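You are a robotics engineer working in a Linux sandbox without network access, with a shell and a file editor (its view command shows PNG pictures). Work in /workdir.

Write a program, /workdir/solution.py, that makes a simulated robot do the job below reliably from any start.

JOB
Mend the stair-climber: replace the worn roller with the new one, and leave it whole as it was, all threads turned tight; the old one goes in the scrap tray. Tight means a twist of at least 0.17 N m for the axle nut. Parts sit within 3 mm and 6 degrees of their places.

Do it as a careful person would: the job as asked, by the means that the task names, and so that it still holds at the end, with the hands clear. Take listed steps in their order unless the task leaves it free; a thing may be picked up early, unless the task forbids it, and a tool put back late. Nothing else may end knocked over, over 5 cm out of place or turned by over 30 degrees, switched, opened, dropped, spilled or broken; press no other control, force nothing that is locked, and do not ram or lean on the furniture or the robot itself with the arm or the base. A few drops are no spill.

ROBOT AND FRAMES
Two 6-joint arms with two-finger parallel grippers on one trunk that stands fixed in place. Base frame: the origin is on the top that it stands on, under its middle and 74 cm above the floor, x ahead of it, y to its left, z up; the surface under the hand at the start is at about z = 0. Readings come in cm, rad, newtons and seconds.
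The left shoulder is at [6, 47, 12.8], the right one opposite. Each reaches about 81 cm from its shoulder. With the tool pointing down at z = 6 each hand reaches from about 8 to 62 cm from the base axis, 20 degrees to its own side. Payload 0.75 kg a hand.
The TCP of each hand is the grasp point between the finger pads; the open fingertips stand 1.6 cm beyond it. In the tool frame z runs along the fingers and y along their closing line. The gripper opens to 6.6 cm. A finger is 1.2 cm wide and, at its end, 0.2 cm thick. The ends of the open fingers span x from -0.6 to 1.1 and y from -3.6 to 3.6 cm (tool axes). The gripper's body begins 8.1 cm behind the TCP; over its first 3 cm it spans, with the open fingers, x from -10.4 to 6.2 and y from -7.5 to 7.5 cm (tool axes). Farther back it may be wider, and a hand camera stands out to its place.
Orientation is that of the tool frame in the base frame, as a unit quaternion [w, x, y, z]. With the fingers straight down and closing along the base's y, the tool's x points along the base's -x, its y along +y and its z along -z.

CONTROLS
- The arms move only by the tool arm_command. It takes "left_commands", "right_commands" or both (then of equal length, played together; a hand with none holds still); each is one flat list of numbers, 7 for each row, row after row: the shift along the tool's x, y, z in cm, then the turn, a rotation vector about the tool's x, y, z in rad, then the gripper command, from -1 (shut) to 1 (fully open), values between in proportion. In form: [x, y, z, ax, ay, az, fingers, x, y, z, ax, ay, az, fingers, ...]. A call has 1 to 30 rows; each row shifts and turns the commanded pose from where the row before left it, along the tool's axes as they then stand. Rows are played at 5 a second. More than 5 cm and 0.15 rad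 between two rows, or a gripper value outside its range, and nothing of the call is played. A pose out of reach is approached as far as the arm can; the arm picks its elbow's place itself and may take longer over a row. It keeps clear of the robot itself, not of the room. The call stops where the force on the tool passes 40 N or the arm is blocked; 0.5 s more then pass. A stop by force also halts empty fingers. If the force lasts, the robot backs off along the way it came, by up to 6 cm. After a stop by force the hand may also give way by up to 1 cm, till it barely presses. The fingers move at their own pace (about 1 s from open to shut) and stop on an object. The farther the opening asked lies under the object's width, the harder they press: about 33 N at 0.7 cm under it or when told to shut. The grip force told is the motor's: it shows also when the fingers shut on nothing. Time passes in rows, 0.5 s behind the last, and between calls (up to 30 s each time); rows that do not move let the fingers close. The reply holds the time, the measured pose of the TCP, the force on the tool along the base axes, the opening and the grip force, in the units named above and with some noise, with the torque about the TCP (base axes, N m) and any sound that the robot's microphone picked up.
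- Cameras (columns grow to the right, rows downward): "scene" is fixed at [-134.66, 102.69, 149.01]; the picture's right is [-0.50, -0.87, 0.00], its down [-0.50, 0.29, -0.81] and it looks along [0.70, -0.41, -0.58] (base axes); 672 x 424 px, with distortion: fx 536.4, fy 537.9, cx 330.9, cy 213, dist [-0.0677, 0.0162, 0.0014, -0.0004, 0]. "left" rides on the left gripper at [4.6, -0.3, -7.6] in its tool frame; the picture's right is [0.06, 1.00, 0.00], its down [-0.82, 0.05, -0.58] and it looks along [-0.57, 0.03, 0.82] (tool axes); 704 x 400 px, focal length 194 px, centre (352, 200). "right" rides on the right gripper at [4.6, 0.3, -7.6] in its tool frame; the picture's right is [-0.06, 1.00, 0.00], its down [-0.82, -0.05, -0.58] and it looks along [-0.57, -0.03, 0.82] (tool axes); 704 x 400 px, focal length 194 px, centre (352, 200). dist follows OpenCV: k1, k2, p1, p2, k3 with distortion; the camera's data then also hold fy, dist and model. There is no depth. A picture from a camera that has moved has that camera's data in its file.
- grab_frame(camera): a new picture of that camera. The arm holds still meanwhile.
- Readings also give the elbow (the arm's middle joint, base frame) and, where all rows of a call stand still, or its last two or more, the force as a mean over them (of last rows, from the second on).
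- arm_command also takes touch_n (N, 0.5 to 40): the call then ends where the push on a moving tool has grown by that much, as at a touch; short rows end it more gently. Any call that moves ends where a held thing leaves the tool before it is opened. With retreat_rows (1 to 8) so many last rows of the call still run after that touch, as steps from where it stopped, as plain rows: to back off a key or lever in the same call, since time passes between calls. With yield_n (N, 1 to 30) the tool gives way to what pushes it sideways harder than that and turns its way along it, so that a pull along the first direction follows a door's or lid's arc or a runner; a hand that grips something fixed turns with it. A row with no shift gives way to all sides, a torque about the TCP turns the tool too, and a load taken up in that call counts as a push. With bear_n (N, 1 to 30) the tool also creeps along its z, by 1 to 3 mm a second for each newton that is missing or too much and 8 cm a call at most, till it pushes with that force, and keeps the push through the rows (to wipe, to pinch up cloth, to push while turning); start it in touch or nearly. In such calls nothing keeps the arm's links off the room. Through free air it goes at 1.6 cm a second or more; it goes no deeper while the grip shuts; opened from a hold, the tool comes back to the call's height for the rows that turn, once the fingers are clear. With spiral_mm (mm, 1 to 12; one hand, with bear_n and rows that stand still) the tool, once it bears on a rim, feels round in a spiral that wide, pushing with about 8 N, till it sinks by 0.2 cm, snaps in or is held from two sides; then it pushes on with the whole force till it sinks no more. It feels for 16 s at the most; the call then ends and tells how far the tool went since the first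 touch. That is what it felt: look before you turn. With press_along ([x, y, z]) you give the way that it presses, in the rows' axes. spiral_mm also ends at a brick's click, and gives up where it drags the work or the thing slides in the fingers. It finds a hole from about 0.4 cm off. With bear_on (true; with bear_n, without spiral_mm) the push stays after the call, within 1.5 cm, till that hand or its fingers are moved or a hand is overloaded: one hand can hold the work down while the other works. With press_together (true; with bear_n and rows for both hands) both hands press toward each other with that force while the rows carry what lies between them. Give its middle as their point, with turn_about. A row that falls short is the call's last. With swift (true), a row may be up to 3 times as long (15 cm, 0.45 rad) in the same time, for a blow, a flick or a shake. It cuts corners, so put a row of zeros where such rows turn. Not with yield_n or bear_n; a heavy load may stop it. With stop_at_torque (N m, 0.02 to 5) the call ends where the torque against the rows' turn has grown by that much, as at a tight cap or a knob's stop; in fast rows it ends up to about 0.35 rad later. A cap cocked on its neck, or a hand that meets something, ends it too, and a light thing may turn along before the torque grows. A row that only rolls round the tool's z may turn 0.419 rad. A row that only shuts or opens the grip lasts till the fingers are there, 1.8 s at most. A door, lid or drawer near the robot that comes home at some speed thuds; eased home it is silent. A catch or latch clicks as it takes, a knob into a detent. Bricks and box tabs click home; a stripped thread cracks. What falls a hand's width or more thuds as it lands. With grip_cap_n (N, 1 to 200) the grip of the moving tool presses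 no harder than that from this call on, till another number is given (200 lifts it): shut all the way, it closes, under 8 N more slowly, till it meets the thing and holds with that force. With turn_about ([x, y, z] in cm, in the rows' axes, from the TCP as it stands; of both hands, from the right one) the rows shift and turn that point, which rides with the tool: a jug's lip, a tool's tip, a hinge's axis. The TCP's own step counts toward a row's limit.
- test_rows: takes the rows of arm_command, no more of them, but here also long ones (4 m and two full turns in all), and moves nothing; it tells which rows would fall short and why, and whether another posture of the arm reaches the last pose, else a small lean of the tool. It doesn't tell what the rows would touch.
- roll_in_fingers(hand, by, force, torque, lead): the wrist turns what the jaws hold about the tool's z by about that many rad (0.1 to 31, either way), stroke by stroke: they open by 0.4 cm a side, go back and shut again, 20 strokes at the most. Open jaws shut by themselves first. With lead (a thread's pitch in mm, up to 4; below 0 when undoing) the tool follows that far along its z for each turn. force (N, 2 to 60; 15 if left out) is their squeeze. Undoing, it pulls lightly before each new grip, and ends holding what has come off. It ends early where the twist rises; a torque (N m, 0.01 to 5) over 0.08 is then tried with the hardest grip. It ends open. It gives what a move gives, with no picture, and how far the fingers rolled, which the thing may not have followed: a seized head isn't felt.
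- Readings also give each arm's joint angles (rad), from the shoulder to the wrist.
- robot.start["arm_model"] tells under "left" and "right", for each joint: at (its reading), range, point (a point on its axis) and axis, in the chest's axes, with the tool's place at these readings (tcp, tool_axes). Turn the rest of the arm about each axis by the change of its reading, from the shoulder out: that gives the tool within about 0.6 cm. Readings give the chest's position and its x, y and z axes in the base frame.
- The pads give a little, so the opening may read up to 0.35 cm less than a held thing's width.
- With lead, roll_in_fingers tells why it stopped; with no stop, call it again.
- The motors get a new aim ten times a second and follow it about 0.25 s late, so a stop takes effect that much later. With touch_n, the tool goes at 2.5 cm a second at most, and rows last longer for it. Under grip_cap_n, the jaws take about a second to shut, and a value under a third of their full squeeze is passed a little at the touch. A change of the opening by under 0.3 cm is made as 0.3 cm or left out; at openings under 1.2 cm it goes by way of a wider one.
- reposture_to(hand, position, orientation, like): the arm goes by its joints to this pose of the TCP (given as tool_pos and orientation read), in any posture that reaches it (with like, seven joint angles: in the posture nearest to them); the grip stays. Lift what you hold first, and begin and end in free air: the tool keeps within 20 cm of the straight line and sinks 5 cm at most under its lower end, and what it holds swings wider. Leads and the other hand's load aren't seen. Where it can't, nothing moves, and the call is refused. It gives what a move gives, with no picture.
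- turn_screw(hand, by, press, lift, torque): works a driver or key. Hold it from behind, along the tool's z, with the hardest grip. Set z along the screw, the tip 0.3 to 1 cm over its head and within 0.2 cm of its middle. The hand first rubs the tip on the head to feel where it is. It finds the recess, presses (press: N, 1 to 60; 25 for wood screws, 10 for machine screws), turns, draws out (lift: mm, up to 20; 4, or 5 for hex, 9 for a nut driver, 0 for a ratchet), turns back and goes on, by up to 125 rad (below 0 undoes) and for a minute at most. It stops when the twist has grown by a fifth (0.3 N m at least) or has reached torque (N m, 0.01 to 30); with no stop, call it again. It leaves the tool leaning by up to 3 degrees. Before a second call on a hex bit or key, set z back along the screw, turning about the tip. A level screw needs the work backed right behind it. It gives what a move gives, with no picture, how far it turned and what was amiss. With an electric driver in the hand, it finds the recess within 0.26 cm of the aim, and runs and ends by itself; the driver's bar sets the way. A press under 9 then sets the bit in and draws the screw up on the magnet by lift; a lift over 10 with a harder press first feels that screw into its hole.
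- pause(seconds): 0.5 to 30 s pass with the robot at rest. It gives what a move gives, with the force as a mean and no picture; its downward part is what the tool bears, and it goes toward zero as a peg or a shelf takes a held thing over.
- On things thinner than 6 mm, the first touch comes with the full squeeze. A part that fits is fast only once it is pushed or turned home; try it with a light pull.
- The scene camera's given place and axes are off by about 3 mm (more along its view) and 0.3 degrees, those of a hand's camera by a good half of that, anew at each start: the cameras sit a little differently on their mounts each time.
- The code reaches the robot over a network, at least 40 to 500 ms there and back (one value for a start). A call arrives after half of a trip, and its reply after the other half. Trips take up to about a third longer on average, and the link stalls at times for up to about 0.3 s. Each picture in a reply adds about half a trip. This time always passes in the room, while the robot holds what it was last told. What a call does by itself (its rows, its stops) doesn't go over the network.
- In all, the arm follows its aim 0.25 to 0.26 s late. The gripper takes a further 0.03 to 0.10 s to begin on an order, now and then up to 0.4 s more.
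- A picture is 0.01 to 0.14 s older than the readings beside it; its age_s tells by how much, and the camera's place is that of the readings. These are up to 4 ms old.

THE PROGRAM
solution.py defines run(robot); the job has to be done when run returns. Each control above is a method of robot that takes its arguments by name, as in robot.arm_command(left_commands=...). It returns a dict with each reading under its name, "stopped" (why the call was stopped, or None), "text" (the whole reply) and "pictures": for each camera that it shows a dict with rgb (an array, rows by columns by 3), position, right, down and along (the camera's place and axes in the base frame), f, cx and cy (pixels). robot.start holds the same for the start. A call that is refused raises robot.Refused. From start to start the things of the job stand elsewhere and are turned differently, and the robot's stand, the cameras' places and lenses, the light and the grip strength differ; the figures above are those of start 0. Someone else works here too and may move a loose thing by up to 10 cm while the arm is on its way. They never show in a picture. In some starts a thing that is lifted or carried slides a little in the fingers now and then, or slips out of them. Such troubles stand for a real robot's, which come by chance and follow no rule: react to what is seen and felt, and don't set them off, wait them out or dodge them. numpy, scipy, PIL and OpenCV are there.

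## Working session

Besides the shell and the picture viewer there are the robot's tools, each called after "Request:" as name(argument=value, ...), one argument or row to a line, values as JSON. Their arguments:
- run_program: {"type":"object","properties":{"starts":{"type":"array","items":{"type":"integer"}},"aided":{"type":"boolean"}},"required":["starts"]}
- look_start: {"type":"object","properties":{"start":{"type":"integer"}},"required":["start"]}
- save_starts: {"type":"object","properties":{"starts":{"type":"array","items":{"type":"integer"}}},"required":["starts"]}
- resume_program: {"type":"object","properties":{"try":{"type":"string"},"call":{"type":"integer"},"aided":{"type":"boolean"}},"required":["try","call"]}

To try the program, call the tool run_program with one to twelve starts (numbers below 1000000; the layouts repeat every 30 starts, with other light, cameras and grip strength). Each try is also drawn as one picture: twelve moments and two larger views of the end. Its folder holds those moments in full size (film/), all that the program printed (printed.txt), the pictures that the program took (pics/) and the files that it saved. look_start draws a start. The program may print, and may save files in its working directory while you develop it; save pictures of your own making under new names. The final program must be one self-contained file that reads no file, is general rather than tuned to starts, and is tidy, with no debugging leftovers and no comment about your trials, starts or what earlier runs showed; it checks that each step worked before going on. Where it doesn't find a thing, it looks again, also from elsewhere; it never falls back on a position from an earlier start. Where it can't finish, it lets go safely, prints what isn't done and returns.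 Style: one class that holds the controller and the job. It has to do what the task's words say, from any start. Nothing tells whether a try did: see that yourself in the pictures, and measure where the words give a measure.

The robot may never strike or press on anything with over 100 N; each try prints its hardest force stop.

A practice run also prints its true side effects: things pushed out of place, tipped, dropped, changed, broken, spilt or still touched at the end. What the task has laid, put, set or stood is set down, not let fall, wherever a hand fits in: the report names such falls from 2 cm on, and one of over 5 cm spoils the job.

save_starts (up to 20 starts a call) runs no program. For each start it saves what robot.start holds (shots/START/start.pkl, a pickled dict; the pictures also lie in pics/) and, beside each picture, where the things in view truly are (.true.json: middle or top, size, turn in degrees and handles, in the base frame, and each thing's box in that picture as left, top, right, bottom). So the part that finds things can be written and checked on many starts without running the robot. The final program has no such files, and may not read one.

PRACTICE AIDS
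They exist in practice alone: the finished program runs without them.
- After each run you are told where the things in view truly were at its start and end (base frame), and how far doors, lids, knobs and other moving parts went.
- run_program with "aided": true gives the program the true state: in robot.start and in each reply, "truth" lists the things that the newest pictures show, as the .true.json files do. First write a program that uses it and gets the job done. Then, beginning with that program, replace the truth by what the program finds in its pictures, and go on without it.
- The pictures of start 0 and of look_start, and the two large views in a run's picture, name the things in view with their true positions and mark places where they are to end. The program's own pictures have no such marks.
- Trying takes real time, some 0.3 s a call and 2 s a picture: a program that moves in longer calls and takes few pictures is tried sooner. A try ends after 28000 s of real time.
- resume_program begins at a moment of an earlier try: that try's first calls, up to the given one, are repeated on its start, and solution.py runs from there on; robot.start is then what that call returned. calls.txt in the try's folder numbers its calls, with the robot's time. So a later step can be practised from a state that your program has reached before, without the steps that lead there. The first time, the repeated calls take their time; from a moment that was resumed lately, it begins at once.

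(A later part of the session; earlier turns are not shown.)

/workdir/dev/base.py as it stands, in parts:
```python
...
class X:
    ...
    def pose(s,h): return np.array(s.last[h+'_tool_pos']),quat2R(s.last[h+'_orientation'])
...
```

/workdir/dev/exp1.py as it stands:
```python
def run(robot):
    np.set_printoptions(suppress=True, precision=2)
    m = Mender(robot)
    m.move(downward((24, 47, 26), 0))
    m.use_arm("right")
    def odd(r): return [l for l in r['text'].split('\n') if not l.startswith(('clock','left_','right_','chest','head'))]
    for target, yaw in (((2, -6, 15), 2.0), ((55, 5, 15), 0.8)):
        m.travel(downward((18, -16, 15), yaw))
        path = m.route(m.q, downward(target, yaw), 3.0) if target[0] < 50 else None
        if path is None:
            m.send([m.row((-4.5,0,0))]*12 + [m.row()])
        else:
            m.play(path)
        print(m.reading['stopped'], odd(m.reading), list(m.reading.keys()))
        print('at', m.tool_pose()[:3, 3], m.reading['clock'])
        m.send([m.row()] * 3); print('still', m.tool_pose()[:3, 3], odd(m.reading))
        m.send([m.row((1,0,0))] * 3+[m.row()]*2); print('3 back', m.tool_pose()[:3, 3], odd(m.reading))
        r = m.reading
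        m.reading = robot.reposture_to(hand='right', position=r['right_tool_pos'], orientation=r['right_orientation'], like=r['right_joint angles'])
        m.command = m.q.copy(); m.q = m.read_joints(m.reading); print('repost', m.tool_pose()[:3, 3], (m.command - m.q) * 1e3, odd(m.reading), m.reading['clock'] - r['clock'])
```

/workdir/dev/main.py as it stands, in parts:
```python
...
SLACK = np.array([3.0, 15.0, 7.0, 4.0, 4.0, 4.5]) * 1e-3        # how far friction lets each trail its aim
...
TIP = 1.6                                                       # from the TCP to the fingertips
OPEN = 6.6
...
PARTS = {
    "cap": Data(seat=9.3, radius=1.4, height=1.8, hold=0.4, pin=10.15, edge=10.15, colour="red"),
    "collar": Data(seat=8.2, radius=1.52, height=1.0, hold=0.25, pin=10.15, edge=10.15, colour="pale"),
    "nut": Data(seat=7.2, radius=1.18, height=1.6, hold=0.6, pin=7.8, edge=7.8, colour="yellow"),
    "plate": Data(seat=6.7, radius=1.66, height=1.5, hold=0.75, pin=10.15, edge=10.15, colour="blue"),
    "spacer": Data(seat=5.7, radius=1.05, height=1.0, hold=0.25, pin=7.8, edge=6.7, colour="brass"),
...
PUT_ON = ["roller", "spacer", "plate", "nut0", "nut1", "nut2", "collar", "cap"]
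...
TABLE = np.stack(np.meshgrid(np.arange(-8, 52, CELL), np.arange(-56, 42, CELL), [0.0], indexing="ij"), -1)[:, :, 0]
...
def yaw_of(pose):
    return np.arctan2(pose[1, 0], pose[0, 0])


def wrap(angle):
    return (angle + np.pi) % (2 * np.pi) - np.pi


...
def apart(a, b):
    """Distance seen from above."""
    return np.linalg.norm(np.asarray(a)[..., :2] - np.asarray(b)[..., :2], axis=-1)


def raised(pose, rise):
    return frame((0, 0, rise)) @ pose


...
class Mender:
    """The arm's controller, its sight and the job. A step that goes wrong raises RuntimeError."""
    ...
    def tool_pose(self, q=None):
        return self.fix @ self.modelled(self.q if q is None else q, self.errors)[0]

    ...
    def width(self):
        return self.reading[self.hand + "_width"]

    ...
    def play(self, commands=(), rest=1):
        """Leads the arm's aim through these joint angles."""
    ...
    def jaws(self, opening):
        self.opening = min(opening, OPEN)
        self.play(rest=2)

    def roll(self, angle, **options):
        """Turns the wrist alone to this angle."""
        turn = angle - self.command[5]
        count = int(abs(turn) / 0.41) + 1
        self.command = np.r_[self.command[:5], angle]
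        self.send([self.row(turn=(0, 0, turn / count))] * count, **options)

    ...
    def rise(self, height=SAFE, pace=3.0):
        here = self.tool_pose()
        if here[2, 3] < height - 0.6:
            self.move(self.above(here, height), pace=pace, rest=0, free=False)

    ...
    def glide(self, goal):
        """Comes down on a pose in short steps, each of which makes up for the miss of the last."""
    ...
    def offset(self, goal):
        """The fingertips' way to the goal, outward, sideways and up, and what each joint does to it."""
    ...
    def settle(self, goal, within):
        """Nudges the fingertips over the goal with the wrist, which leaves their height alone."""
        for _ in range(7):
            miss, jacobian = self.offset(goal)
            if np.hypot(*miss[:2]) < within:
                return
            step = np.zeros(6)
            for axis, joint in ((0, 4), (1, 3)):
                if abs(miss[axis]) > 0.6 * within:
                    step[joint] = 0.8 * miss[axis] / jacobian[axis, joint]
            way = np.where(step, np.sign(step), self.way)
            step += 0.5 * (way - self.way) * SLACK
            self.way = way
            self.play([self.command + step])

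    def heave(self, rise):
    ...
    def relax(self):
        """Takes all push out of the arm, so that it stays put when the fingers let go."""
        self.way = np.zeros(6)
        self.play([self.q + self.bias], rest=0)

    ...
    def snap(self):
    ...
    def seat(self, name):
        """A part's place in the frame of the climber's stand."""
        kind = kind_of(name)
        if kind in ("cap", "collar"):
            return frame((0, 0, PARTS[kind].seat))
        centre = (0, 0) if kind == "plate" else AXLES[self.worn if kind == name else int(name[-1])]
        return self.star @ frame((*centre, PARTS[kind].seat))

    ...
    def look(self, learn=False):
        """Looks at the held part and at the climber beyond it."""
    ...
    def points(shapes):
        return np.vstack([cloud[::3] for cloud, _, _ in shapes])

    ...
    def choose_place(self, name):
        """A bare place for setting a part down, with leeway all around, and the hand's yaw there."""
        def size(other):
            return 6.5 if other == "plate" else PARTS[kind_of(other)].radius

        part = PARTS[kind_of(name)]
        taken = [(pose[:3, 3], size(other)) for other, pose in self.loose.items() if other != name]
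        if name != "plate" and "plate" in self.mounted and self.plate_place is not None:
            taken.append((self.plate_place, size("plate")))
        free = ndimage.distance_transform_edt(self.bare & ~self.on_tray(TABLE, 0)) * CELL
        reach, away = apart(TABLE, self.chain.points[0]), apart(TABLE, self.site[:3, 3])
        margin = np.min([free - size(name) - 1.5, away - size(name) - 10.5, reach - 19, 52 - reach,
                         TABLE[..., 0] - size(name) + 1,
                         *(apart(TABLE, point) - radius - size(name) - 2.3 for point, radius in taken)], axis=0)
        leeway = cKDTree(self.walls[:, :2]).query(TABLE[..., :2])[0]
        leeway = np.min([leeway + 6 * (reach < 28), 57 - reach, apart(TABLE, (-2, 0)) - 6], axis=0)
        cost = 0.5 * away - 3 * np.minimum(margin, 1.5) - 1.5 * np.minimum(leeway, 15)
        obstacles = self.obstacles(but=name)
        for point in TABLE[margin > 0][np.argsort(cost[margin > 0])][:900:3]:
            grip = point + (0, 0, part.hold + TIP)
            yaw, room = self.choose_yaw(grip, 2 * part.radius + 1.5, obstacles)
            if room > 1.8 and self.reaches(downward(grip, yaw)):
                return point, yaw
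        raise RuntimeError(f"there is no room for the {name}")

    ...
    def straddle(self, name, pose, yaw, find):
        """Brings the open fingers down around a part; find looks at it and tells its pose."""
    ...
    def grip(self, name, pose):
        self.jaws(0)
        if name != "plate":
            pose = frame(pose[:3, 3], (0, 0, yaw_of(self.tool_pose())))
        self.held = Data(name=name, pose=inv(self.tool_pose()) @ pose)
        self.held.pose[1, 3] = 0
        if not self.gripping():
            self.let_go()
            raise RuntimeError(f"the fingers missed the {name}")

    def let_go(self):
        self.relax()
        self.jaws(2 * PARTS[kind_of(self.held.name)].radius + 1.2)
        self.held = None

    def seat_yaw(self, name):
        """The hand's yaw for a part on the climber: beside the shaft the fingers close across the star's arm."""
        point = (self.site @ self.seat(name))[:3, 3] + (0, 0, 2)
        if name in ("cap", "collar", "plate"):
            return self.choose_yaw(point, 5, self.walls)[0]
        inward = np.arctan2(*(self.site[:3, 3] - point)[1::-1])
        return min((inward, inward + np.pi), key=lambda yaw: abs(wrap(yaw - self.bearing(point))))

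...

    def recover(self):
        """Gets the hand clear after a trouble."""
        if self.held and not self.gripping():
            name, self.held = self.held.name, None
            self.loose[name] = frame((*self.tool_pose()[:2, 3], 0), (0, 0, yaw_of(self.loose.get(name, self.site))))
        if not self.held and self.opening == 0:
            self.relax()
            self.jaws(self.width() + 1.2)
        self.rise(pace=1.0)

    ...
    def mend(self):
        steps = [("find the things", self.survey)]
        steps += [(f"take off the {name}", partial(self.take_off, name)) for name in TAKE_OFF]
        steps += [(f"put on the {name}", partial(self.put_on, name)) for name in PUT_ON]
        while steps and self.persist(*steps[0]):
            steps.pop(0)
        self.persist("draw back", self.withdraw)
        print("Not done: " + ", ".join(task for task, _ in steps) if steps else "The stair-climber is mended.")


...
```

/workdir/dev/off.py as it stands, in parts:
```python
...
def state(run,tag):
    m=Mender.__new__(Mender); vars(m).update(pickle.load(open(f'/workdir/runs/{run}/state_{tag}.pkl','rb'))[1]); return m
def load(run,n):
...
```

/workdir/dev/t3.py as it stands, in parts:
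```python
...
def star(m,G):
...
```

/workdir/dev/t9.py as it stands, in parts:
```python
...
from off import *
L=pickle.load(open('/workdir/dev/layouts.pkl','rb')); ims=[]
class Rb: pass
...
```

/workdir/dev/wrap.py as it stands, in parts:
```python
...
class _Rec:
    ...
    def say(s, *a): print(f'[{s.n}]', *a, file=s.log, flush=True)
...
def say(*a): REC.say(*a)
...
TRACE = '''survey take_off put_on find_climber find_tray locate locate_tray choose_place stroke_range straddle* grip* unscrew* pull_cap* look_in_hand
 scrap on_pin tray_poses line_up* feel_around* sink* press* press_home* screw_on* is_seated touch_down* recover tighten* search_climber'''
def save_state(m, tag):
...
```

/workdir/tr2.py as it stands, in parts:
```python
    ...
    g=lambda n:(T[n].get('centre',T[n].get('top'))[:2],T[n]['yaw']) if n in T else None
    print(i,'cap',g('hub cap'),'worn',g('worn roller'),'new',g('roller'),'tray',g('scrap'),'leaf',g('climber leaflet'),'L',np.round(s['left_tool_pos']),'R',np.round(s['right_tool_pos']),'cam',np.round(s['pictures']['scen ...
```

View /workdir/runs/021_start20/film.png

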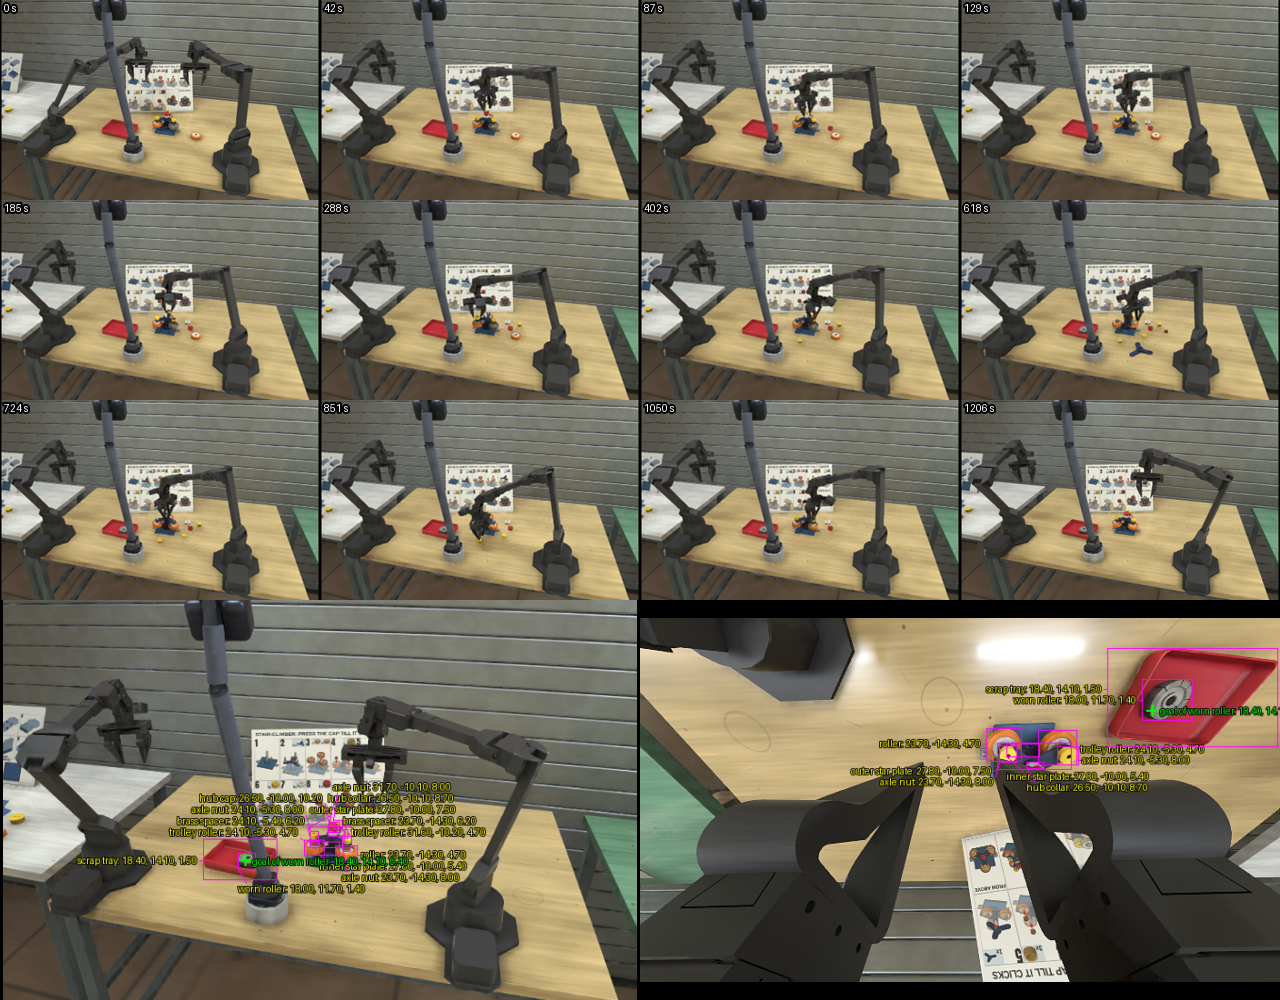

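```bash
cd /workdir && cat > dev/t15.py <<'E'
from off import *
import re
for d in sorted(glob.glob(f'/workdir/runs/{sys.argv[1]}_*')):
    run=d.split('/')[-1]; o=[]
    for tag in ('survey','take_offnut2','put_onplate','put_onnut2','put_oncap'):
        try: m=state(run,tag)
        except FileNotFoundError: continue
        o.append(f'{np.degrees(yaw_of(m.star)):5.1f} {(m.star[:2,3]*10).round(1)}')
    T=pickle.load(open(sorted(glob.glob(d+'/v/*.pkl'))[-1],'rb'))['truth'] or []
    print(run,' | '.join(o),[t['yaw'] for t in T if 'plate' in t['name']])
    last={}
    for l in open(d+'/log.txt'):
        k=re.match(r'\[(\d+)\] +held (\w+) \[(.*?)\] \[(.*?)\]',l)
        if ' grip ' in l: last={}
        if k:
            v=np.array([float(x) for x in (k[3]+' '+k[4]).split()])
            if k[2] in last and (abs(v-last[k[2]])[:3].max()>1.5 or abs(v-last[k[2]])[3:].max()>3): print('    slide',k[1],k[2],v-last[k[2]])
            last[k[2]]=v
E
cd dev && python3 t15.py 021; grep -n "did not get around" -B6 -A3 ../runs/021_start18/log.txt | cut -c1-200 | head -20
```

```text
021_start12  -0.3 [-0.  -0.1] |   2.5 [-0.2 -0.4] |   2.8 [-0.  -0.8] |  -1.3 [0.4 0.3] |  -1.3 [1.  0.1] [-91.0, -92.0]
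021_start13  -0.1 [ 0.1 -0.3] |   2.0 [ 0.  -0.6] |   0.1 [ 0.4 -0.3] |  -2.3 [0.4 0.2] |  -2.4 [0.2 0.5] [-92.0, -92.0]
    slide 439 spacer [ 1.   0.  -2.7  0.8 -0.1]
021_start14  -0.2 [-0.  -0.2] |   1.1 [-0.   0.3] |   2.5 [-0.2 -0.8] |  -1.7 [-0.2  0.4] |  -1.7 [-0.8  0.4] [-92.0, -91.0]
021_start17  -0.3 [-0.1 -0.1] |   0.6 [-0.3  0.9] |   1.8 [-0.4 -0.7] |  -1.2 [ 0.1 -0.4] |  -2.2 [0.1 0.3] [-92.0, -92.0]
021_start18  -0.0 [-0.1 -0.1] |   2.0 [-0.4 -0.4] |   0.8 [-0.3 -0.1] |  -2.2 [0.6 0.1] |  -2.4 [-0.3  0.5] [-92.0, -93.0]
021_start19  -0.3 [-0.1 -0. ] |   1.3 [-1.  0.] |   2.7 [-0.2 -0.8] |  -2.3 [0.4 0.6] |  -2.3 [0.1 0.7] [-92.0, -92.0]
021_start20  -0.1 [-0.1 -0.3] |   0.5 [0.1 0.7] |   0.1 [-0.3  0.2] |  -2.6 [-0.   0.9] |  -2.7 [-0.4  0.9] [-92.0, -92.0]
021_start21   0.0 [-0.  -0.1] |   1.7 [-0.3 -0.3] |   2.3 [-0.3 -0.5] |  -1.5 [-0.6  0. ] |  -1.6 [0.  0.6] [-92.0, -91.0]
    slide 256 nut2 [ 0.6  0.1  5.7  0.2 -0.5]
    slide 654 nut2 [-1.2 -0.2  3.  -0.2  0.8]
021_start22  -0.3 [-0.1 -0.1] |   0.3 [0.2 1. ] |   1.6 [-0.6 -0.4] |  -1.3 [ 1.1 -0.1] |  -1.4 [ 1.  -0.2] [-91.0, -91.0]
    slide 131 nut0 [-0.2  0.3  2.3 -1.8 -0.7]
    slide 380 roller [ 1.3  0.1  2.4  0.  -0.4]
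021_start23  -0.1 [ 0.1 -0.2] |   0.7 [0.  0.4] |   0.7 [-0.6 -0.8] |  -1.8 [0.  0.5] |  -2.0 [0.2 0.9] [-92.0, -92.0]
021_start24  -0.1 [ 0. -0.] |   1.5 [0.1 0. ] |   1.6 [-0.8 -0.3] |  -1.7 [0.4 0.4] |  -1.6 [0.8 0.2] [-92.0, -92.0]
021_start25  -0.3 [-0.  -0.1] |   1.8 [ 0. -0.] |   1.8 [-0.6 -1. ] |  -1.8 [0.1 0.6] |  -0.7 [-0.   0.1] [-91.0, -91.0]
    slide 671 nut2 [ 0.7  0.3  1.3  5.5 -0.8]
20-[64] choose_place (collar) -> ([ 13.  -11.5   0. ],1.38) 
21-[67]   held collar [-0.6  0.  17.7] [0.3 0.6]
22-[73] touch_down (1.80) -> True tip [-13.31  -1.3    0.28] ax [-0.5 -0.6] j6 -0.05 lag [ -1  25   1  13   2 -11] F [-0.1, 0.4, 14.0] Tz 0.02 w 2.88
23-[78] take_off (collar,False) -> None 
24-[78] STATE take_offcollar real 119 clock 105.7
25-[78] stroke_range ([ 31.55 -10.46   9.4 ]) -> (-2.85,2.85) 
26:[95]   X straddle (nut0,[ 31.55 -10.46   7.35],0.96,_) RuntimeError('the fingers did not get around the nut0')
27:[95]   X take_off (nut0,False) RuntimeError('the fingers did not get around the nut0')
28-[96] recover () -> None 
29-[99] on_pin (nut0) -> 0.34 
30-[99] stroke_range ([ 31.5  -10.52   9.4 ]) -> (-2.85,2.85) 
```

```bash
cd /workdir && awk -F'[][]' '$2>=79 && $2<=110' runs/021_start18/raw.txt | cut -c1-190 | sed 's/<take_off//; s/ Tz.*//' ; echo; awk -F'[][]' '$2>=250 && $2<=268' runs/021_start21/raw.txt | cut -c1-220 | sed 's/<take_off//; s/lag.*Tz//'
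```

```text
[79] 107.0 jaws<straddle<unmount tip [-13.2   -1.26   3.52] ax [-0.3 -0.9] j6 -0.04 lag [ -1 -23  -5  12   0  -6] F [1.0, 2.3, -4.1]
[80] 108.6 move<rise<travel tip [-13.19  -1.33  13.3 ] ax [-0.4 -1.1] j6 -0.04 lag [  0 -20 -13  10   5  -6] F [0.5, -0.2, -6.3]
[81] 111.9 move<travel<straddle tip [ 5.44  0.02 10.46] ax [0.2 0. ] j6 -0.05 lag [-1 11  8  4 -4  0] F [0.7, 1.1, 4.7]
[82]    fit sight 0.87 416 d [-1.2 -0.5 -0.5] [0.3 0.1 0.1]
[83] 113.6 move<glide<straddle tip [5.12 0.13 8.75] ax [-0.4  0.1] j6 -0.04 lag [ 4  7  8  5 -4 -3] F [-0.2, -1.0, 2.1]
[84] 114.5 glide<straddle<unmount tip [5.07 0.1  8.26] ax [-0.1  0. ] j6 -0.05 lag [ 2  8  7  3 -5 -3] F [1.8, 1.5, 4.9]
[85] 115.5 glide<straddle<unmount tip [5.07 0.12 8.1 ] ax [-0.1  0. ] j6 -0.05 lag [ 0  8  9  1 -7 -2] F [1.0, 2.2, 4.4]
[86] 116.5 glide<straddle<unmount tip [5.05 0.09 7.91] ax [-0.1 -0.1] j6 -0.05 lag [-2  6  8  0 -7 -1] F [1.7, 2.4, 3.9]
[87] 117.3 snap<snap<look tip [5.05 0.07 7.88] ax [-0.1 -0.1] j6 -0.05 lag [-2  6  7  0 -7 -1] F [1.0, 2.5, 4.0]
[88]    fit sight 0.80 383 d [-0.1 -0.1  0.4] [ 0.  -0.1 -0. ]
[89] 118.5 settle<straddle<unmount tip [ 5.22 -0.04  7.78] ax [ 0.2 -0.4] j6 -0.05 lag [-2  5  6  2 -6 -1] F [1.3, 0.2, 3.8]
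[90] 119.5 settle<straddle<unmount tip [5.28 0.08 7.72] ax [ 0.4 -0.1] j6 -0.05 lag [-2  5  4  8  1 -1] F [2.2, 3.2, 3.6]
[91] 120.5 settle<straddle<unmount tip [ 5.05 -0.07  7.65] ax [-0.3 -0.4] j6 -0.05 lag [-1  5  2  5 -1 -1] F [-2.0, -2.0, 0.8]
[92] 121.5 settle<straddle<unmount tip [ 5.05 -0.03  7.64] ax [-0.2 -0.3] j6 -0.05 lag [ -1   5   2   4 -10  -1] F [-1.9, -3.0, 1.2]
[93] 122.5 settle<straddle<unmount tip [5.23 0.16 7.56] ax [0.2 0.2] j6 -0.05 lag [-1  4  0 -1  0 -1] F [0.6, 1.0, 2.6]
[94] 123.5 settle<straddle<unmount tip [5.23 0.15 7.53] ax [0.3 0.2] j6 -0.05 lag [-1  4 -1  0  9 -2] F [-1.3, 0.6, 1.1]
[95] 124.5 settle<straddle<unmount tip [ 5.09 -0.05  7.53] ax [-0.1 -0.3] j6 -0.05 lag [-1  4 -1  0  2 -1] F [-2.4, -2.7, -0.1]
[96] 126.5 move<rise<recover tip [ 5.06 -0.22 13.06] ax [-0.4 -0.9] j6 -0.04 lag [ -1 -26 -12   2   3  -4] F [-0.1, -0.6, -6.8]
[97] 127.9 jaws<on_pin tip [ 5.12 -0.15 13.2 ] ax [-0.2 -0.7] j6 -0.05 lag [  0 -25  -8   2   2  -3] F [1.1, 0.6, -6.0]
[98] 131.1 move<travel<on_pin tip [ 5.19  0.01 12.69] ax [ 0.1 -0. ] j6 0.92 lag [-1 10  1  4  2  0] F [1.6, 1.5, 5.4]
[99]    fit sight 0.82 287 d [-1.   0.6 -0.7] [0.4 0.  0.2]
[99]    fit <genexpr> 0.96 52 d [-0.4  0.1  2.1] [-0.3 -0.5  0.1]
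[99]    fit <genexpr> 1.00 56 d [-0.7  0.1 -0.6] [-0.4 -1.6  0.1]
[99]    fit <genexpr> 0.98 55 d [-0.9  0.1 -3.3] [-0.7 -2.7 -0.1]
[100] 132.7 jaws<straddle<unmount tip [ 5.27  0.01 12.62] ax [ 0.1 -0.4] j6 0.92 lag [-1  9 -2  3  5  0] F [1.7, 1.9, 3.8]
[101] 133.7 move<rise<travel tip [ 5.23 -0.05 13.15] ax [-0.1 -0.7] j6 0.92 lag [ -1 -24 -14   3   8   0] F [-0.3, -0.9, -5.0]
[102] 137.1 move<travel<straddle tip [ 5.16  0.02 10.42] ax [ 0.  -0.1] j6 -0.05 lag [-2  9  7  5 -5 -3] F [0.4, 1.6, 4.6]
[103]    fit sight 0.85 408 d [-1.  -0.5 -0.4] [0.2 0.1 0.1]
[104] 138.7 move<glide<straddle tip [5.04 0.12 8.93] ax [-0.3 -0. ] j6 -0.04 lag [-3  9  8  4 -8 -4] F [0.3, 0.7, 4.6]
[105] 139.7 glide<straddle<unmount tip [5.16 0.08 8.32] ax [ 0.1 -0. ] j6 -0.04 lag [-5  8  6  6 -5 -5] F [1.6, 2.5, 4.0]
[106] 140.7 glide<straddle<unmount tip [5.2  0.12 8.16] ax [0.1 0. ] j6 -0.04 lag [-6  8  9  8 -6 -7] F [0.4, 1.7, 4.1]
[107] 141.7 glide<straddle<unmount tip [5.17 0.07 8.01] ax [ 0.1 -0. ] j6 -0.05 lag [-7  9  8  9 -4 -8] F [0.8, 1.7, 4.1]
[108] 142.5 snap<snap<look tip [5.16 0.04 7.93] ax [ 0.1 -0. ] j6 -0.05 lag [-7  8  6  9 -3 -7] F [1.1, 1.5, 4.2]
[109]    fit sight 0.78 376 d [-0.3  0.   0. ] [ 0. -0.  0.]
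[110] 143.7 jaws<stroke<unscrew tip [5.19 0.03 7.9 ] ax [ 0.1 -0.1] j6 -0.05 lag [-7  8  6  9 -3 -7] F [-0.5, -0.4, 3.3]

[250] 500.8 move<rise<unmount tip [-2.59 -4.76  9.86] ax [-0.1  0.1] j6 -2.84  -0.04 w 2.34 PART [ 0.1 -0.1 27.3] [ 0.1 -0.1]
[251] 501.9 snap<snap<look tip [-2.61 -4.73  9.92] ax [0.  0.1] j6 -2.84  -0.07 w 2.34 PART [-0.1  0.2 27.9] [ 0.  -0.1]
[252]    fit look_in_hand 0.98 58 d [-0.2 -0.2 -0.4] [-0.1  0.2 -0. ]
[252]    fit sight 0.91 271 d [-0.2 -0.1 -0.5] [-0.1  0.   0.1]
[253] 504.4 move<rise<travel tip [-2.67 -4.86 13.31] ax [0.1 0.1] j6 -2.84  0.01 w 2.34 PART [-0.9 -1.3 61.4] [0.2 0. ]
[255] 516.0 move<travel<park tip [  9.81 -24.83   4.97] ax [-0.1  0.8] j6 -0.05  0.08 w 2.34
[256]    fit look_in_hand 0.34 20 d [-2.6 -1.2 -1.3] [-0.2 -0.3  0. ]
[256]    fit look_in_hand 0.90 52 d [-0.6 -0.  -5.7] [ 0.5 -0.   1. ]
[257] 519.0 move<glide<park tip [  9.74 -24.57   1.96] ax [-0.4 -0.3] j6 -0.02  -0.03 w 2.34
[258] 520.4 glide<park tip [  9.71 -24.71   1.43] ax [-0.3 -0.3] j6 -0.02  -0.05 w 2.34
[259] 521.7 glide<park tip [  9.74 -24.87   1.1 ] ax [ 0.1 -0.6] j6 -0.01  -0.03 w 2.34
[260] 523.0 glide<park tip [  9.7  -24.87   1.04] ax [-0.1 -0.6] j6 -0.01  0.03 w 2.34
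[261] 524.8 heave<touch_down<park tip [  9.55 -24.92   0.71] ax [-0.8 -0.9] j6 -0.01  0.01 w 2.34
[262] 526.5 heave<touch_down<park tip [  9.55 -24.9    0.71] ax [-0.8 -1. ] j6 -0.01  0.02 w 2.34
[263] 528.3 heave<touch_down<park tip [  9.58 -24.9    0.71] ax [-0.8 -1. ] j6 -0.01  0.02 w 2.34
[264] 529.4 relax<let_go<park tip [  9.57 -24.89   0.7 ] ax [-1.  -0.9] j6 -0.02  0.02 w 2.34
[265] 531.0 jaws<let_go<park tip [  9.58 -24.83   0.73] ax [-1.  -0.6] j6 -0.02  0.05 w 3.53
[266] 533.0 move<rise<park tip [  9.55 -24.87   4.08] ax [-0.8 -0.6] j6 -0.02  -0.01 w 3.53
[267] 534.1 snap<snap<park tip [  9.57 -24.85   4.11] ax [-0.8 -0.6] j6 -0.02  -0.04 w 3.53
[268]    fit fit_loose 0.97 58 d [-0.4  0.3 -0.3] [-0.  -0.  -0.6]
```

```bash
cd /workdir && python3 - <<'E'
s=open('dev/main.py').read()
def rep(a,b,n=1):
    global s
    assert s.count(a)==n,(s.count(a),a)
    s=s.replace(a,b)
rep('''        for _ in range(7):
            miss, jacobian = self.offset(goal)
            if np.hypot(*miss[:2]) < within:
                return
''','''        for gain in np.linspace(1, 0.4, 7):
            miss, jacobian = self.offset(goal)
            if np.hypot(*miss[:2]) < within / np.sqrt(gain):
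                return
''')
rep('''            step += 0.5 * (way - self.way) * SLACK
            self.way = way
            self.play([self.command + step])
''','''            step += 0.5 * gain * (way - self.way) * SLACK
            self.way = way
            self.play([self.command + gain * step])
''')
rep('''        self.let_go()
        turned, free = high - low, [0.03]
''','''        self.let_go()
        excess = self.tool_pose()[2, 3] - TIP - PARTS["nut"].seat - 0.9
        if excess > 0.2:
            self.glide(raised(self.tool_pose(), -excess))
            self.relax()
        turned, free = high - low, [0.03]
''')
rep('''    def recover(self):''','''    def square_up(self, _):
        """Turns the star back to where it stood: the nuts' twist drags it to the end of its play."""
        def find(*_):
            self.look()
            return self.site @ self.seat("plate")

        self.straddle("plate", self.site @ self.seat("plate"), self.seat_yaw("plate"), find)
        self.jaws(0)
        for _ in range(5):
            self.look()
            if abs(yaw_of(self.star)) < 0.009:
                break
            self.roll(self.command[5] + 0.8 * yaw_of(self.star))
        self.relax()
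        self.jaws(4.5)
        self.rise(13, pace=1.0)

    def recover(self):''')
rep('''        while steps and self.persist''','''        steps.insert(-2, ("square up the star", self.square_up))
        while steps and self.persist''')
rep('''        leeway = cKDTree(self.walls[:, :2]).query(TABLE[..., :2])[0]
        leeway = np.min([leeway + 6 * (reach < 28), 57 - reach, apart(TABLE, (-2, 0)) - 6], axis=0)
''','''        walls = self.walls[apart(self.walls, self.chain.points[0]) > 17]
        leeway = np.minimum(cKDTree(walls[:, :2]).query(TABLE[..., :2])[0], 57 - reach)
''')
open('dev/main.py','w').write(s)
w=open('dev/wrap.py').read()
w=w.replace("tighten* search_climber","square_up*")
open('dev/wrap.py','w').write(w)
E
cat > dev/drop.py <<'E'


# ======================= forced drops (test only)
_play0, _grip0 = Mender.play, Mender.grip
_D = Data(armed=None, done=set(), plan=None)
def _variant(robot):
    p = np.array(robot.start['right_tool_pos'] + robot.start['left_tool_pos'])
    return min(VARIANTS, key=lambda v: np.linalg.norm(p - v[0]))[1]
def _grip(self, name, pose):
    _grip0(self, name, pose)
    phase = 'off' if pose[2, 3] > 2.5 else 'on'
    key = (phase, name)
    _D.armed = (key, self.tool_pose()[:3, 3].copy(), _D.plan[key]) if key in _D.plan and key not in _D.done else None
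def _play(self, commands=(), rest=1):
    if _D.armed and self.held and len(commands):
        key, at, (kind, size) = _D.armed
        for k, c in enumerate(commands):
            p = self.tool_pose(c)[:3, 3]
            if (p[2] - at[2] if kind == 'lift' else apart(p, at)) > size:
                _D.armed = None; _D.done.add(key)
                _play0(self, commands[:k + 1], 0)
                self.opening = min(self.width() + 0.7, OPEN); _play0(self, rest=3); self.opening = 0; _play0(self, rest=3)
                self.snap(); say('DROP', key, kind, size, self.tool_pose()[:3, 3])
                self.command, self.way = self.q + self.bias, np.zeros(6)
                raise RuntimeError('forced drop')
    return _play0(self, commands, rest)
Mender.play, Mender.grip = _play, _grip
_run1 = run
def run(robot):
    v = _variant(robot); _D.plan = v['plan']
    if v.get('short'): PUT_ON[:] = []; Mender.square_up = lambda s, a: None
    _run1(robot)
E
cat > dev/mkdrop.py <<'E'
import pickle,sys
def build(V):
    out=[]
    for s,v in V.items():
        st=pickle.load(open(f'/workdir/shots/{s%30}/start.pkl','rb')); out.append((list(st['right_tool_pos'])+list(st['left_tool_pos']),v))
    src=''.join(open('/workdir/dev/'+f).read() for f in ('main.py','wrap.py','drop.py'))
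    open('/workdir/solution.py','w').write(src+'\nVARIANTS = '+repr(out)+'\n')
    for o in out: print(o[0])
OFF=["cap", "collar", "nut0", "nut1", "nut2", "plate", "spacer", "worn"]
ON=["roller", "spacer", "plate", "nut0", "nut1", "nut2", "collar", "cap"]
E
cd dev && python3 t9.py 2>&1 | grep TRUE | cut -c1-150; python3 - <<'E'
from mkdrop import *
build({2:dict(plan={('off',n):('lift',2.5) for n in OFF},short=1),
 4:dict(plan={('off',n):('lift',3.6) for n in OFF},short=1),
 5:dict(plan={('off',n):('lift',3.6) for n in OFF[2:]},short=1),
 6:dict(plan={('off',n):('far',11) for n in OFF},short=1),
 7:dict(plan={('off',n):('far',4) for n in OFF},short=1),
 10:dict(plan={('on',n):('lift',4) for n in ON})})
E
```

```text
   TRUE room nuts [ 4.8 10.  10. ] parks [ 9.8 10.   6.8 10.  10.  10.  10.  10. ]
   TRUE room nuts [ 9. 10. 10.] parks [10.  10.  10.  10.   5.8 10.  10.  10. ]
   TRUE room nuts [ 5.7 10.  10. ] parks [10.   2.6 10.   5.5 10.   5.8  1.6 10. ]
   TRUE room nuts [ 2.2 10.  10. ] parks [ 7.7 10.  10.  10.  10.  10.   3.4 10. ]
   TRUE room nuts [ 4.  10.   8.6] parks [10.   6.4 10.   7.4  3.2  6.8 10.  10. ]
   TRUE room nuts [10. 10. 10.] parks [10.  10.  10.   5.1 10.   7.9 10.   3.4]
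   TRUE room nuts [ 4.3 10.  10. ] parks [10.  10.  10.  10.  10.  10.   4.3 10. ]
   TRUE room nuts [ 3.6 10.  10. ] parks [10.   3.6 10.  10.  10.  10.  10.  10. ]
   TRUE room nuts [ 5.4 10.  10. ] parks [ 9.4 10.  10.  10.   3.1 10.  10.   4.6]
   TRUE room nuts [ 6.2 10.  10. ] parks [ 8.9 10.  10.  10.   3.  10.   3.1  8.5]
[33.63, -24.87, 26.21, 28.95, 2.45, 25.98]
[27.46, -31.53, 35.9, 28.95, 2.09, 26.02]
[33.55, -25.0, 26.2, 35.02, 5.67, 26.12]
[27.02, -22.91, 31.47, 28.88, 2.91, 25.89]
[33.11, -39.49, 33.04, 30.07, 46.97, 32.58]
[33.17, -12.43, 26.11, 32.13, 14.96, 26.13]
```

Request:
run_program(
  starts=[2,4,5,6,7,10],
  aided=true,
)

```text
start 2: the program ran to its end; ended at 1405 s after 789 calls; force stops 1, the hardest at 40 N; side effects: none; picture: runs/022_start2/film.png
truly, at the start (base frame, cm): inner star plate middle [27.8, -10.0, 5.4], turned -90.0 degrees; trolley roller middle [31.7, -10.0, 4.7], turned -90.0 degrees; trolley roller middle [23.9, -5.5, 4.7], turned -90.0 degrees; roller middle [17.0, -18.3, 1.0], turned -169.0 degrees; outer star plate middle [27.8, -10.0, 7.5], turned -90.0 degrees; hub collar middle [26.5, -10.0, 8.7], turned -90.0 degrees; axle nut middle [31.7, -10.0, 8.0], turned -90.0 degrees; axle nut middle [23.9, -5.5, 8.0], turned -90.0 degrees; axle nut middle [23.9, -14.5, 8.0], turned -90.0 degrees; hub cap middle [26.5, -10.0, 10.2], turned -90.0 degrees; worn roller middle [23.9, -14.5, 4.7], turned -90.0 degrees; scrap top [18.1, 10.9, 0.4], turned -102.0 degrees; scrap tray middle [18.1, 10.9, 1.5], turned -102.0 degrees; climber leaflet middle [53.8, -3.4, 13.3], turned -79.0 degrees
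truly, at the end (base frame, cm): inner star plate middle [27.8, -10.0, 5.4], turned -88.0 degrees; trolley roller middle [31.7, -9.9, 4.7], turned -89.0 degrees; brass spacer middle [31.7, -9.9, 6.2], turned -87.0 degrees; trolley roller middle [23.7, -5.7, 4.7], turned -88.0 degrees; brass spacer middle [23.7, -5.7, 6.2], turned -88.0 degrees; roller middle [17.0, -18.3, 1.0], turned -169.0 degrees; brass spacer middle [10.0, -23.4, 0.5], turned -93.0 degrees; outer star plate middle [27.8, -29.2, 0.8], turned -108.0 degrees; hub collar middle [9.3, -17.2, 0.5], turned -68.0 degrees; axle nut middle [15.3, -26.0, 0.8], turned 39.0 degrees; axle nut middle [15.7, -3.3, 0.8], turned 35.0 degrees; axle nut middle [34.8, -20.4, 0.8], turned -37.0 degrees; hub cap middle [13.0, -11.5, 0.9], turned -76.0 degrees; worn roller middle [17.3, 7.5, 1.4], turned -75.0 degrees; scrap top [18.1, 10.9, 0.4], turned -102.0 degrees; scrap tray middle [18.1, 10.9, 1.5], turned -102.0 degrees
take off the cap: forced drop
take off the collar: forced drop
take off the nut0: forced drop
take off the nut0: the fingers did not get around the nut0
take off the nut0: stopped in row 13 (right hand): the held thing left the tool; the commanded pose is now the measured one
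take off the nut1: forced drop
take off the nut1: the fingers did not get around the nut1
take off the nut1: stopped in row 7 (right hand): the force on the tool passed its limit at 40 N
take off the nut1: the fingers did not get around the nut1
take off the nut2: forced drop
take off the nut2: the fingers did not get around the nut2
take off the nut2: the fingers did not get around the nut2
take off the nut2: stopped in row 6 (right hand): the held thing left the tool; the commanded pose is now the measured one
take off the plate: forced drop
take off the spacer: forced drop
take off the worn: forced drop
take off the worn: the arm fell short
The stair-climber is mended.

start 4: the program ran to its end; ended at 858 s after 453 calls; force stops 0; side effects: none; picture: runs/022_start4/film.png
truly, at the start (base frame, cm): inner star plate middle [17.8, -10.0, 5.4], turned -90.0 degrees; trolley roller middle [21.7, -10.0, 4.7], turned -90.0 degrees; brass spacer middle [21.7, -10.0, 6.2], turned -90.0 degrees; trolley roller middle [13.9, -5.5, 4.7], turned -90.0 degrees; brass spacer middle [13.9, -5.5, 6.2], turned -90.0 degrees; roller middle [6.7, -14.6, 1.0], turned -25.0 degrees; brass spacer middle [13.9, -14.5, 6.2], turned -90.0 degrees; outer star plate middle [17.8, -10.0, 7.5], turned -90.0 degrees; hub collar middle [16.5, -10.0, 8.7], turned -90.0 degrees; axle nut middle [21.7, -10.0, 8.0], turned -90.0 degrees; axle nut middle [13.9, -5.5, 8.0], turned -90.0 degrees; axle nut middle [13.9, -14.5, 8.0], turned -90.0 degrees; hub cap middle [16.5, -10.0, 10.2], turned -90.0 degrees; worn roller middle [13.9, -14.5, 4.7], turned -90.0 degrees; scrap top [20.2, 16.3, 0.4], turned -97.0 degrees; climber leaflet middle [45.4, 2.4, 13.3],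 turned -86.0 degrees
truly, at the end (base frame, cm): inner star plate middle [17.8, -9.9, 5.4], turned -90.0 degrees; trolley roller middle [21.7, -9.9, 4.7], turned -89.0 degrees; brass spacer middle [21.7, -9.9, 6.2], turned -89.0 degrees; trolley roller middle [13.9, -5.4, 4.7], turned -90.0 degrees; brass spacer middle [14.0, -5.5, 6.2], turned -90.0 degrees; roller middle [6.7, -14.6, 1.0], turned -25.0 degrees; brass spacer middle [14.0, -14.5, 6.2], turned -89.0 degrees; outer star plate middle [17.8, -9.9, 7.5], turned -90.0 degrees; hub collar middle [24.3, -21.0, 0.5], turned -115.0 degrees; axle nut middle [0.7, -19.5, 0.8], turned -12.0 degrees; axle nut middle [12.6, -3.5, 1.2], turned -159.0 degrees; axle nut middle [13.9, -14.5, 8.0], turned -90.0 degrees; hub cap middle [5.5, -22.8, 0.9], turned -70.0 degrees; worn roller middle [14.0, -14.5, 4.7], turned -89.0 degrees; scrap top [20.2, 16.3, 0.4], turned -97.0 degrees; climber leaflet middle [45.4, 2.4, 13.3], turned -86.0 degrees
take off the cap: forced drop
take off the collar: forced drop
take off the collar: the collar is not to be seen
take off the nut0: forced drop
take off the nut1: forced drop
take off the nut1: the nut1 is not to be seen
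take off the nut1: the nut1 is not to be seen
take off the nut1: the nut1 is not to be seen
take off the nut1: the nut1 is not to be seen
take off the nut1: the nut1 is not to be seen
Not done: take off the nut1, take off the nut2, take off the plate, square up the star, take off the spacer, take off the worn

start 5: the program ran to its end; ended at 495 s after 286 calls; force stops 0; side effects: tw nut0 on the floor; picture: runs/022_start5/film.png
truly, at the start (base frame, cm): inner star plate middle [27.8, -10.0, 5.4], turned -90.0 degrees; trolley roller middle [31.7, -10.0, 4.7], turned -90.0 degrees; brass spacer middle [31.7, -10.0, 6.2], turned -90.0 degrees; trolley roller middle [23.9, -5.5, 4.7], turned -90.0 degrees; roller middle [21.8, -22.1, 1.0], turned -175.0 degrees; outer star plate middle [27.8, -10.0, 7.5], turned -90.0 degrees; hub collar middle [26.5, -10.0, 8.7], turned -90.0 degrees; axle nut middle [31.7, -10.0, 8.0], turned -90.0 degrees; axle nut middle [23.9, -5.5, 8.0], turned -90.0 degrees; axle nut middle [23.9, -14.5, 8.0], turned -90.0 degrees; hub cap middle [26.5, -10.0, 10.2], turned -90.0 degrees; worn roller middle [23.9, -14.5, 4.7], turned -90.0 degrees; scrap top [16.5, 16.9, 0.4], turned -115.0 degrees; climber leaflet middle [47.8, -8.4, 13.3], turned -87.0 degrees; scrap tray middle [16.5, 16.9, 1.5], turned -115.0 degrees
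truly, at the end (base frame, cm): inner star plate middle [27.8, -10.0, 5.4], turned -89.0 degrees; trolley roller middle [31.7, -9.9, 4.7], turned -89.0 degrees; brass spacer middle [31.7, -9.9, 6.2], turned -89.0 degrees; trolley roller middle [23.8, -5.6, 4.7], turned -89.0 degrees; roller middle [21.8, -22.1, 1.0], turned -175.0 degrees; outer star plate middle [27.8, -10.0, 7.5], turned -89.0 degrees; hub collar middle [15.8, -28.1, 0.5], turned -89.0 degrees; axle nut middle [59.9, -67.4, -73.2], turned -179.0 degrees; axle nut middle [23.8, -5.6, 8.0], turned -89.0 degrees; axle nut middle [24.0, -14.6, 8.0], turned -89.0 degrees; hub cap middle [24.9, -30.2, 0.9], turned -109.0 degrees; worn roller middle [24.0, -14.6, 4.7], turned -89.0 degrees; scrap top [16.5, 16.9, 0.4], turned -115.0 degrees; climber leaflet middle [47.8, -8.4, 13.3], turned -87.0 degrees; scrap tray middle [16.5, 16.9, 1.5], turned -115.0 degrees
take off the nut0: forced drop
take off the nut0: the nut0 is not to be seen
take off the nut0: the nut0 is not to be seen
take off the nut0: the nut0 is not to be seen
take off the nut0: the nut0 is not to be seen
take off the nut0: the nut0 is not to be seen
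Not done: take off the nut0, take off the nut1, take off the nut2, take off the plate, square up the star, take off the spacer, take off the worn

start 6: the program ran to its end; ended at 758 s after 391 calls; force stops 0; side effects: none; picture: runs/022_start6/film.png
truly, at the start (base frame, cm): inner star plate middle [17.8, -10.0, 5.4], turned -90.0 degrees; trolley roller middle [21.7, -10.0, 4.7], turned -90.0 degrees; brass spacer middle [21.7, -10.0, 6.2], turned -90.0 degrees; trolley roller middle [13.9, -5.5, 4.7], turned -90.0 degrees; roller middle [5.7, -26.7, 1.0], turned -85.0 degrees; outer star plate middle [17.8, -10.0, 7.5], turned -90.0 degrees; hub collar middle [16.5, -10.0, 8.7], turned -90.0 degrees; axle nut middle [21.7, -10.0, 8.0], turned -90.0 degrees; axle nut middle [13.9, -5.5, 8.0], turned -90.0 degrees; axle nut middle [13.9, -14.5, 8.0], turned -90.0 degrees; hub cap middle [16.5, -10.0, 10.2], turned -90.0 degrees; worn roller middle [13.9, -14.5, 4.7], turned -90.0 degrees; scrap top [19.3, 21.3, 0.4], turned -108.0 degrees; climber leaflet middle [43.5, 1.5, 13.3], turned -95.0 degrees; scrap tray middle [19.3, 21.3, 1.5], turned -108.0 degrees
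truly, at the end (base frame, cm): inner star plate middle [17.8, -10.0, 5.4], turned -89.0 degrees; trolley roller middle [21.6, -9.9, 4.7], turned -89.0 degrees; brass spacer middle [21.6, -9.9, 6.2], turned -89.0 degrees; trolley roller middle [13.8, -5.6, 4.7], turned -89.0 degrees; roller middle [5.7, -26.7, 1.0], turned -85.0 degrees; outer star plate middle [17.8, -10.0, 7.5], turned -89.0 degrees; hub collar middle [-0.5, -13.7, 0.5], turned -167.0 degrees; axle nut middle [8.2, -31.4, 0.8], turned -153.0 degrees; axle nut middle [12.5, -18.0, 0.8], turned 130.0 degrees; axle nut middle [5.8, -22.5, 1.3], turned 47.0 degrees; hub cap middle [7.5, -16.6, 0.9], turned 37.0 degrees; worn roller middle [14.0, -14.5, 4.7], turned -87.0 degrees; scrap top [19.3, 21.3, 0.4], turned -108.0 degrees; scrap tray middle [19.3, 21.3, 1.5], turned -108.0 degrees; climber leaflet middle [43.5, 1.5, 13.3], turned -95.0 degrees
take off the cap: forced drop
take off the collar: forced drop
take off the nut0: forced drop
take off the nut1: forced drop
take off the nut2: forced drop
take off the nut2: the nut2 is not to be seen
take off the nut2: the nut2 is not to be seen
take off the nut2: the nut2 is not to be seen
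take off the nut2: the nut2 is not to be seen
take off the nut2: the nut2 is not to be seen
Not done: take off the nut2, take off the plate, square up the star, take off the spacer, take off the worn

start 7: the program ran to its end; ended at 444 s after 256 calls; force stops 0; side effects: tw nut0 on the floor; picture: runs/022_start7/film.png
truly, at the start (base frame, cm): inner star plate middle [17.8, -10.0, 5.4], turned -90.0 degrees; trolley roller middle [21.7, -10.0, 4.7], turned -90.0 degrees; trolley roller middle [13.9, -5.5, 4.7], turned -90.0 degrees; brass spacer middle [13.9, -5.5, 6.2], turned -90.0 degrees; roller middle [3.1, -23.5, 1.0], turned -178.0 degrees; outer star plate middle [17.8, -10.0, 7.5], turned -90.0 degrees; hub collar middle [16.5, -10.0, 8.7], turned -90.0 degrees; axle nut middle [21.7, -10.0, 8.0], turned -90.0 degrees; axle nut middle [13.9, -5.5, 8.0], turned -90.0 degrees; axle nut middle [13.9, -14.5, 8.0], turned -90.0 degrees; hub cap middle [16.5, -10.0, 10.2], turned -90.0 degrees; worn roller middle [13.9, -14.5, 4.7], turned -90.0 degrees; scrap top [20.4, 16.3, 0.4], turned -76.0 degrees
truly, at the end (base frame, cm): inner star plate middle [17.9, -10.0, 5.4], turned -89.0 degrees; trolley roller middle [21.7, -10.0, 4.7], turned -89.0 degrees; trolley roller middle [13.9, -5.6, 4.7], turned -89.0 degrees; brass spacer middle [13.8, -5.6, 6.2], turned -89.0 degrees; roller middle [3.1, -23.5, 1.0], turned -178.0 degrees; outer star plate middle [17.9, -10.0, 7.5], turned -89.0 degrees; hub collar middle [20.6, -26.8, 0.5], turned -88.0 degrees; axle nut middle [13.9, -5.6, 8.0], turned -89.0 degrees; axle nut middle [14.0, -14.6, 8.0], turned -89.0 degrees; hub cap middle [26.6, -7.3, 0.9], turned -94.0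 degrees; worn roller middle [14.0, -14.6, 4.7], turned -89.0 degrees; scrap top [20.4, 16.3, 0.4], turned -76.0 degrees; scrap tray middle [20.4, 16.3, 1.5], turned -76.0 degrees; climber leaflet middle [48.2, 0.2, 13.3], turned -84.0 degrees
take off the cap: forced drop
take off the collar: forced drop
take off the nut0: forced drop
take off the nut0: the nut0 is not to be seen
take off the nut0: the nut0 is not to be seen
take off the nut0: the nut0 is not to be seen
take off the nut0: the nut0 is not to be seen
take off the nut0: the nut0 is not to be seen
Not done: take off the nut0, take off the nut1, take off the nut2, take off the plate, square up the star, take off the spacer, take off the worn

start 10: the program ran to its end; ended at 877 s after 527 calls; force stops 0; side effects: none; picture: runs/022_start10/film.png
truly, at the start (base frame, cm): inner star plate middle [27.8, 0.0, 5.4], turned -90.0 degrees; trolley roller middle [31.7, 0.0, 4.7], turned -90.0 degrees; trolley roller middle [23.9, 4.5, 4.7], turned -90.0 degrees; roller middle [33.2, -26.2, 1.0], turned -150.0 degrees; outer star plate middle [27.8, 0.0, 7.5], turned -90.0 degrees; hub collar middle [26.5, 0.0, 8.7], turned -90.0 degrees; axle nut middle [31.7, 0.0, 8.0], turned -90.0 degrees; axle nut middle [23.9, 4.5, 8.0], turned -90.0 degrees; axle nut middle [23.9, -4.5, 8.0], turned -90.0 degrees; hub cap middle [26.5, 0.0, 10.2], turned -90.0 degrees; worn roller middle [23.9, -4.5, 4.7], turned -90.0 degrees; scrap top [17.9, 27.8, 0.4], turned -125.0 degrees; climber leaflet middle [51.2, 3.2, 13.3], turned -89.0 degrees; scrap tray middle [17.9, 27.8, 1.5], turned -125.0 degrees
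truly, at the end (base frame, cm): inner star plate middle [27.8, 0.0, 5.4], turned -88.0 degrees; trolley roller middle [31.7, 0.2, 4.7], turned -88.0 degrees; brass spacer middle [31.7, 0.1, 6.2], turned -88.0 degrees; trolley roller middle [23.8, 4.3, 4.7], turned -88.0 degrees; brass spacer middle [23.8, 4.3, 6.2], turned -88.0 degrees; roller middle [24.2, -4.7, 4.7], turned -124.0 degrees; brass spacer middle [9.1, -2.4, 0.5], turned -69.0 degrees; outer star plate middle [22.5, -18.3, 0.8], turned -94.0 degrees; hub collar middle [31.1, -12.6, 0.5], turned -148.0 degrees; axle nut middle [9.2, -17.3, 0.8], turned 98.0 degrees; axle nut middle [25.2, -28.1, 0.8], turned 60.0 degrees; axle nut middle [10.6, -23.8, 0.8], turned 97.0 degrees; hub cap middle [16.6, -7.8, 0.9], turned 8.0 degrees; worn roller middle [17.0, 25.8, 1.4], turned -74.0 degrees; scrap top [17.9, 27.7, 0.4], turned -125.0 degrees; scrap tray middle [17.9, 27.7, 1.5], turned -125.0 degrees
put on the roller: forced drop
put on the spacer: the spacer is not where it was seen
put on the spacer: the spacer is not where it was seen
put on the spacer: the spacer is not where it was seen
put on the spacer: the spacer is not where it was seen
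put on the spacer: the spacer is not where it was seen
put on the spacer: the spacer is not where it was seen
Not done: put on the spacer, put on the plate, put on the nut0, put on the nut1, put on the nut2, square up the star, put on the collar, put on the cap
```

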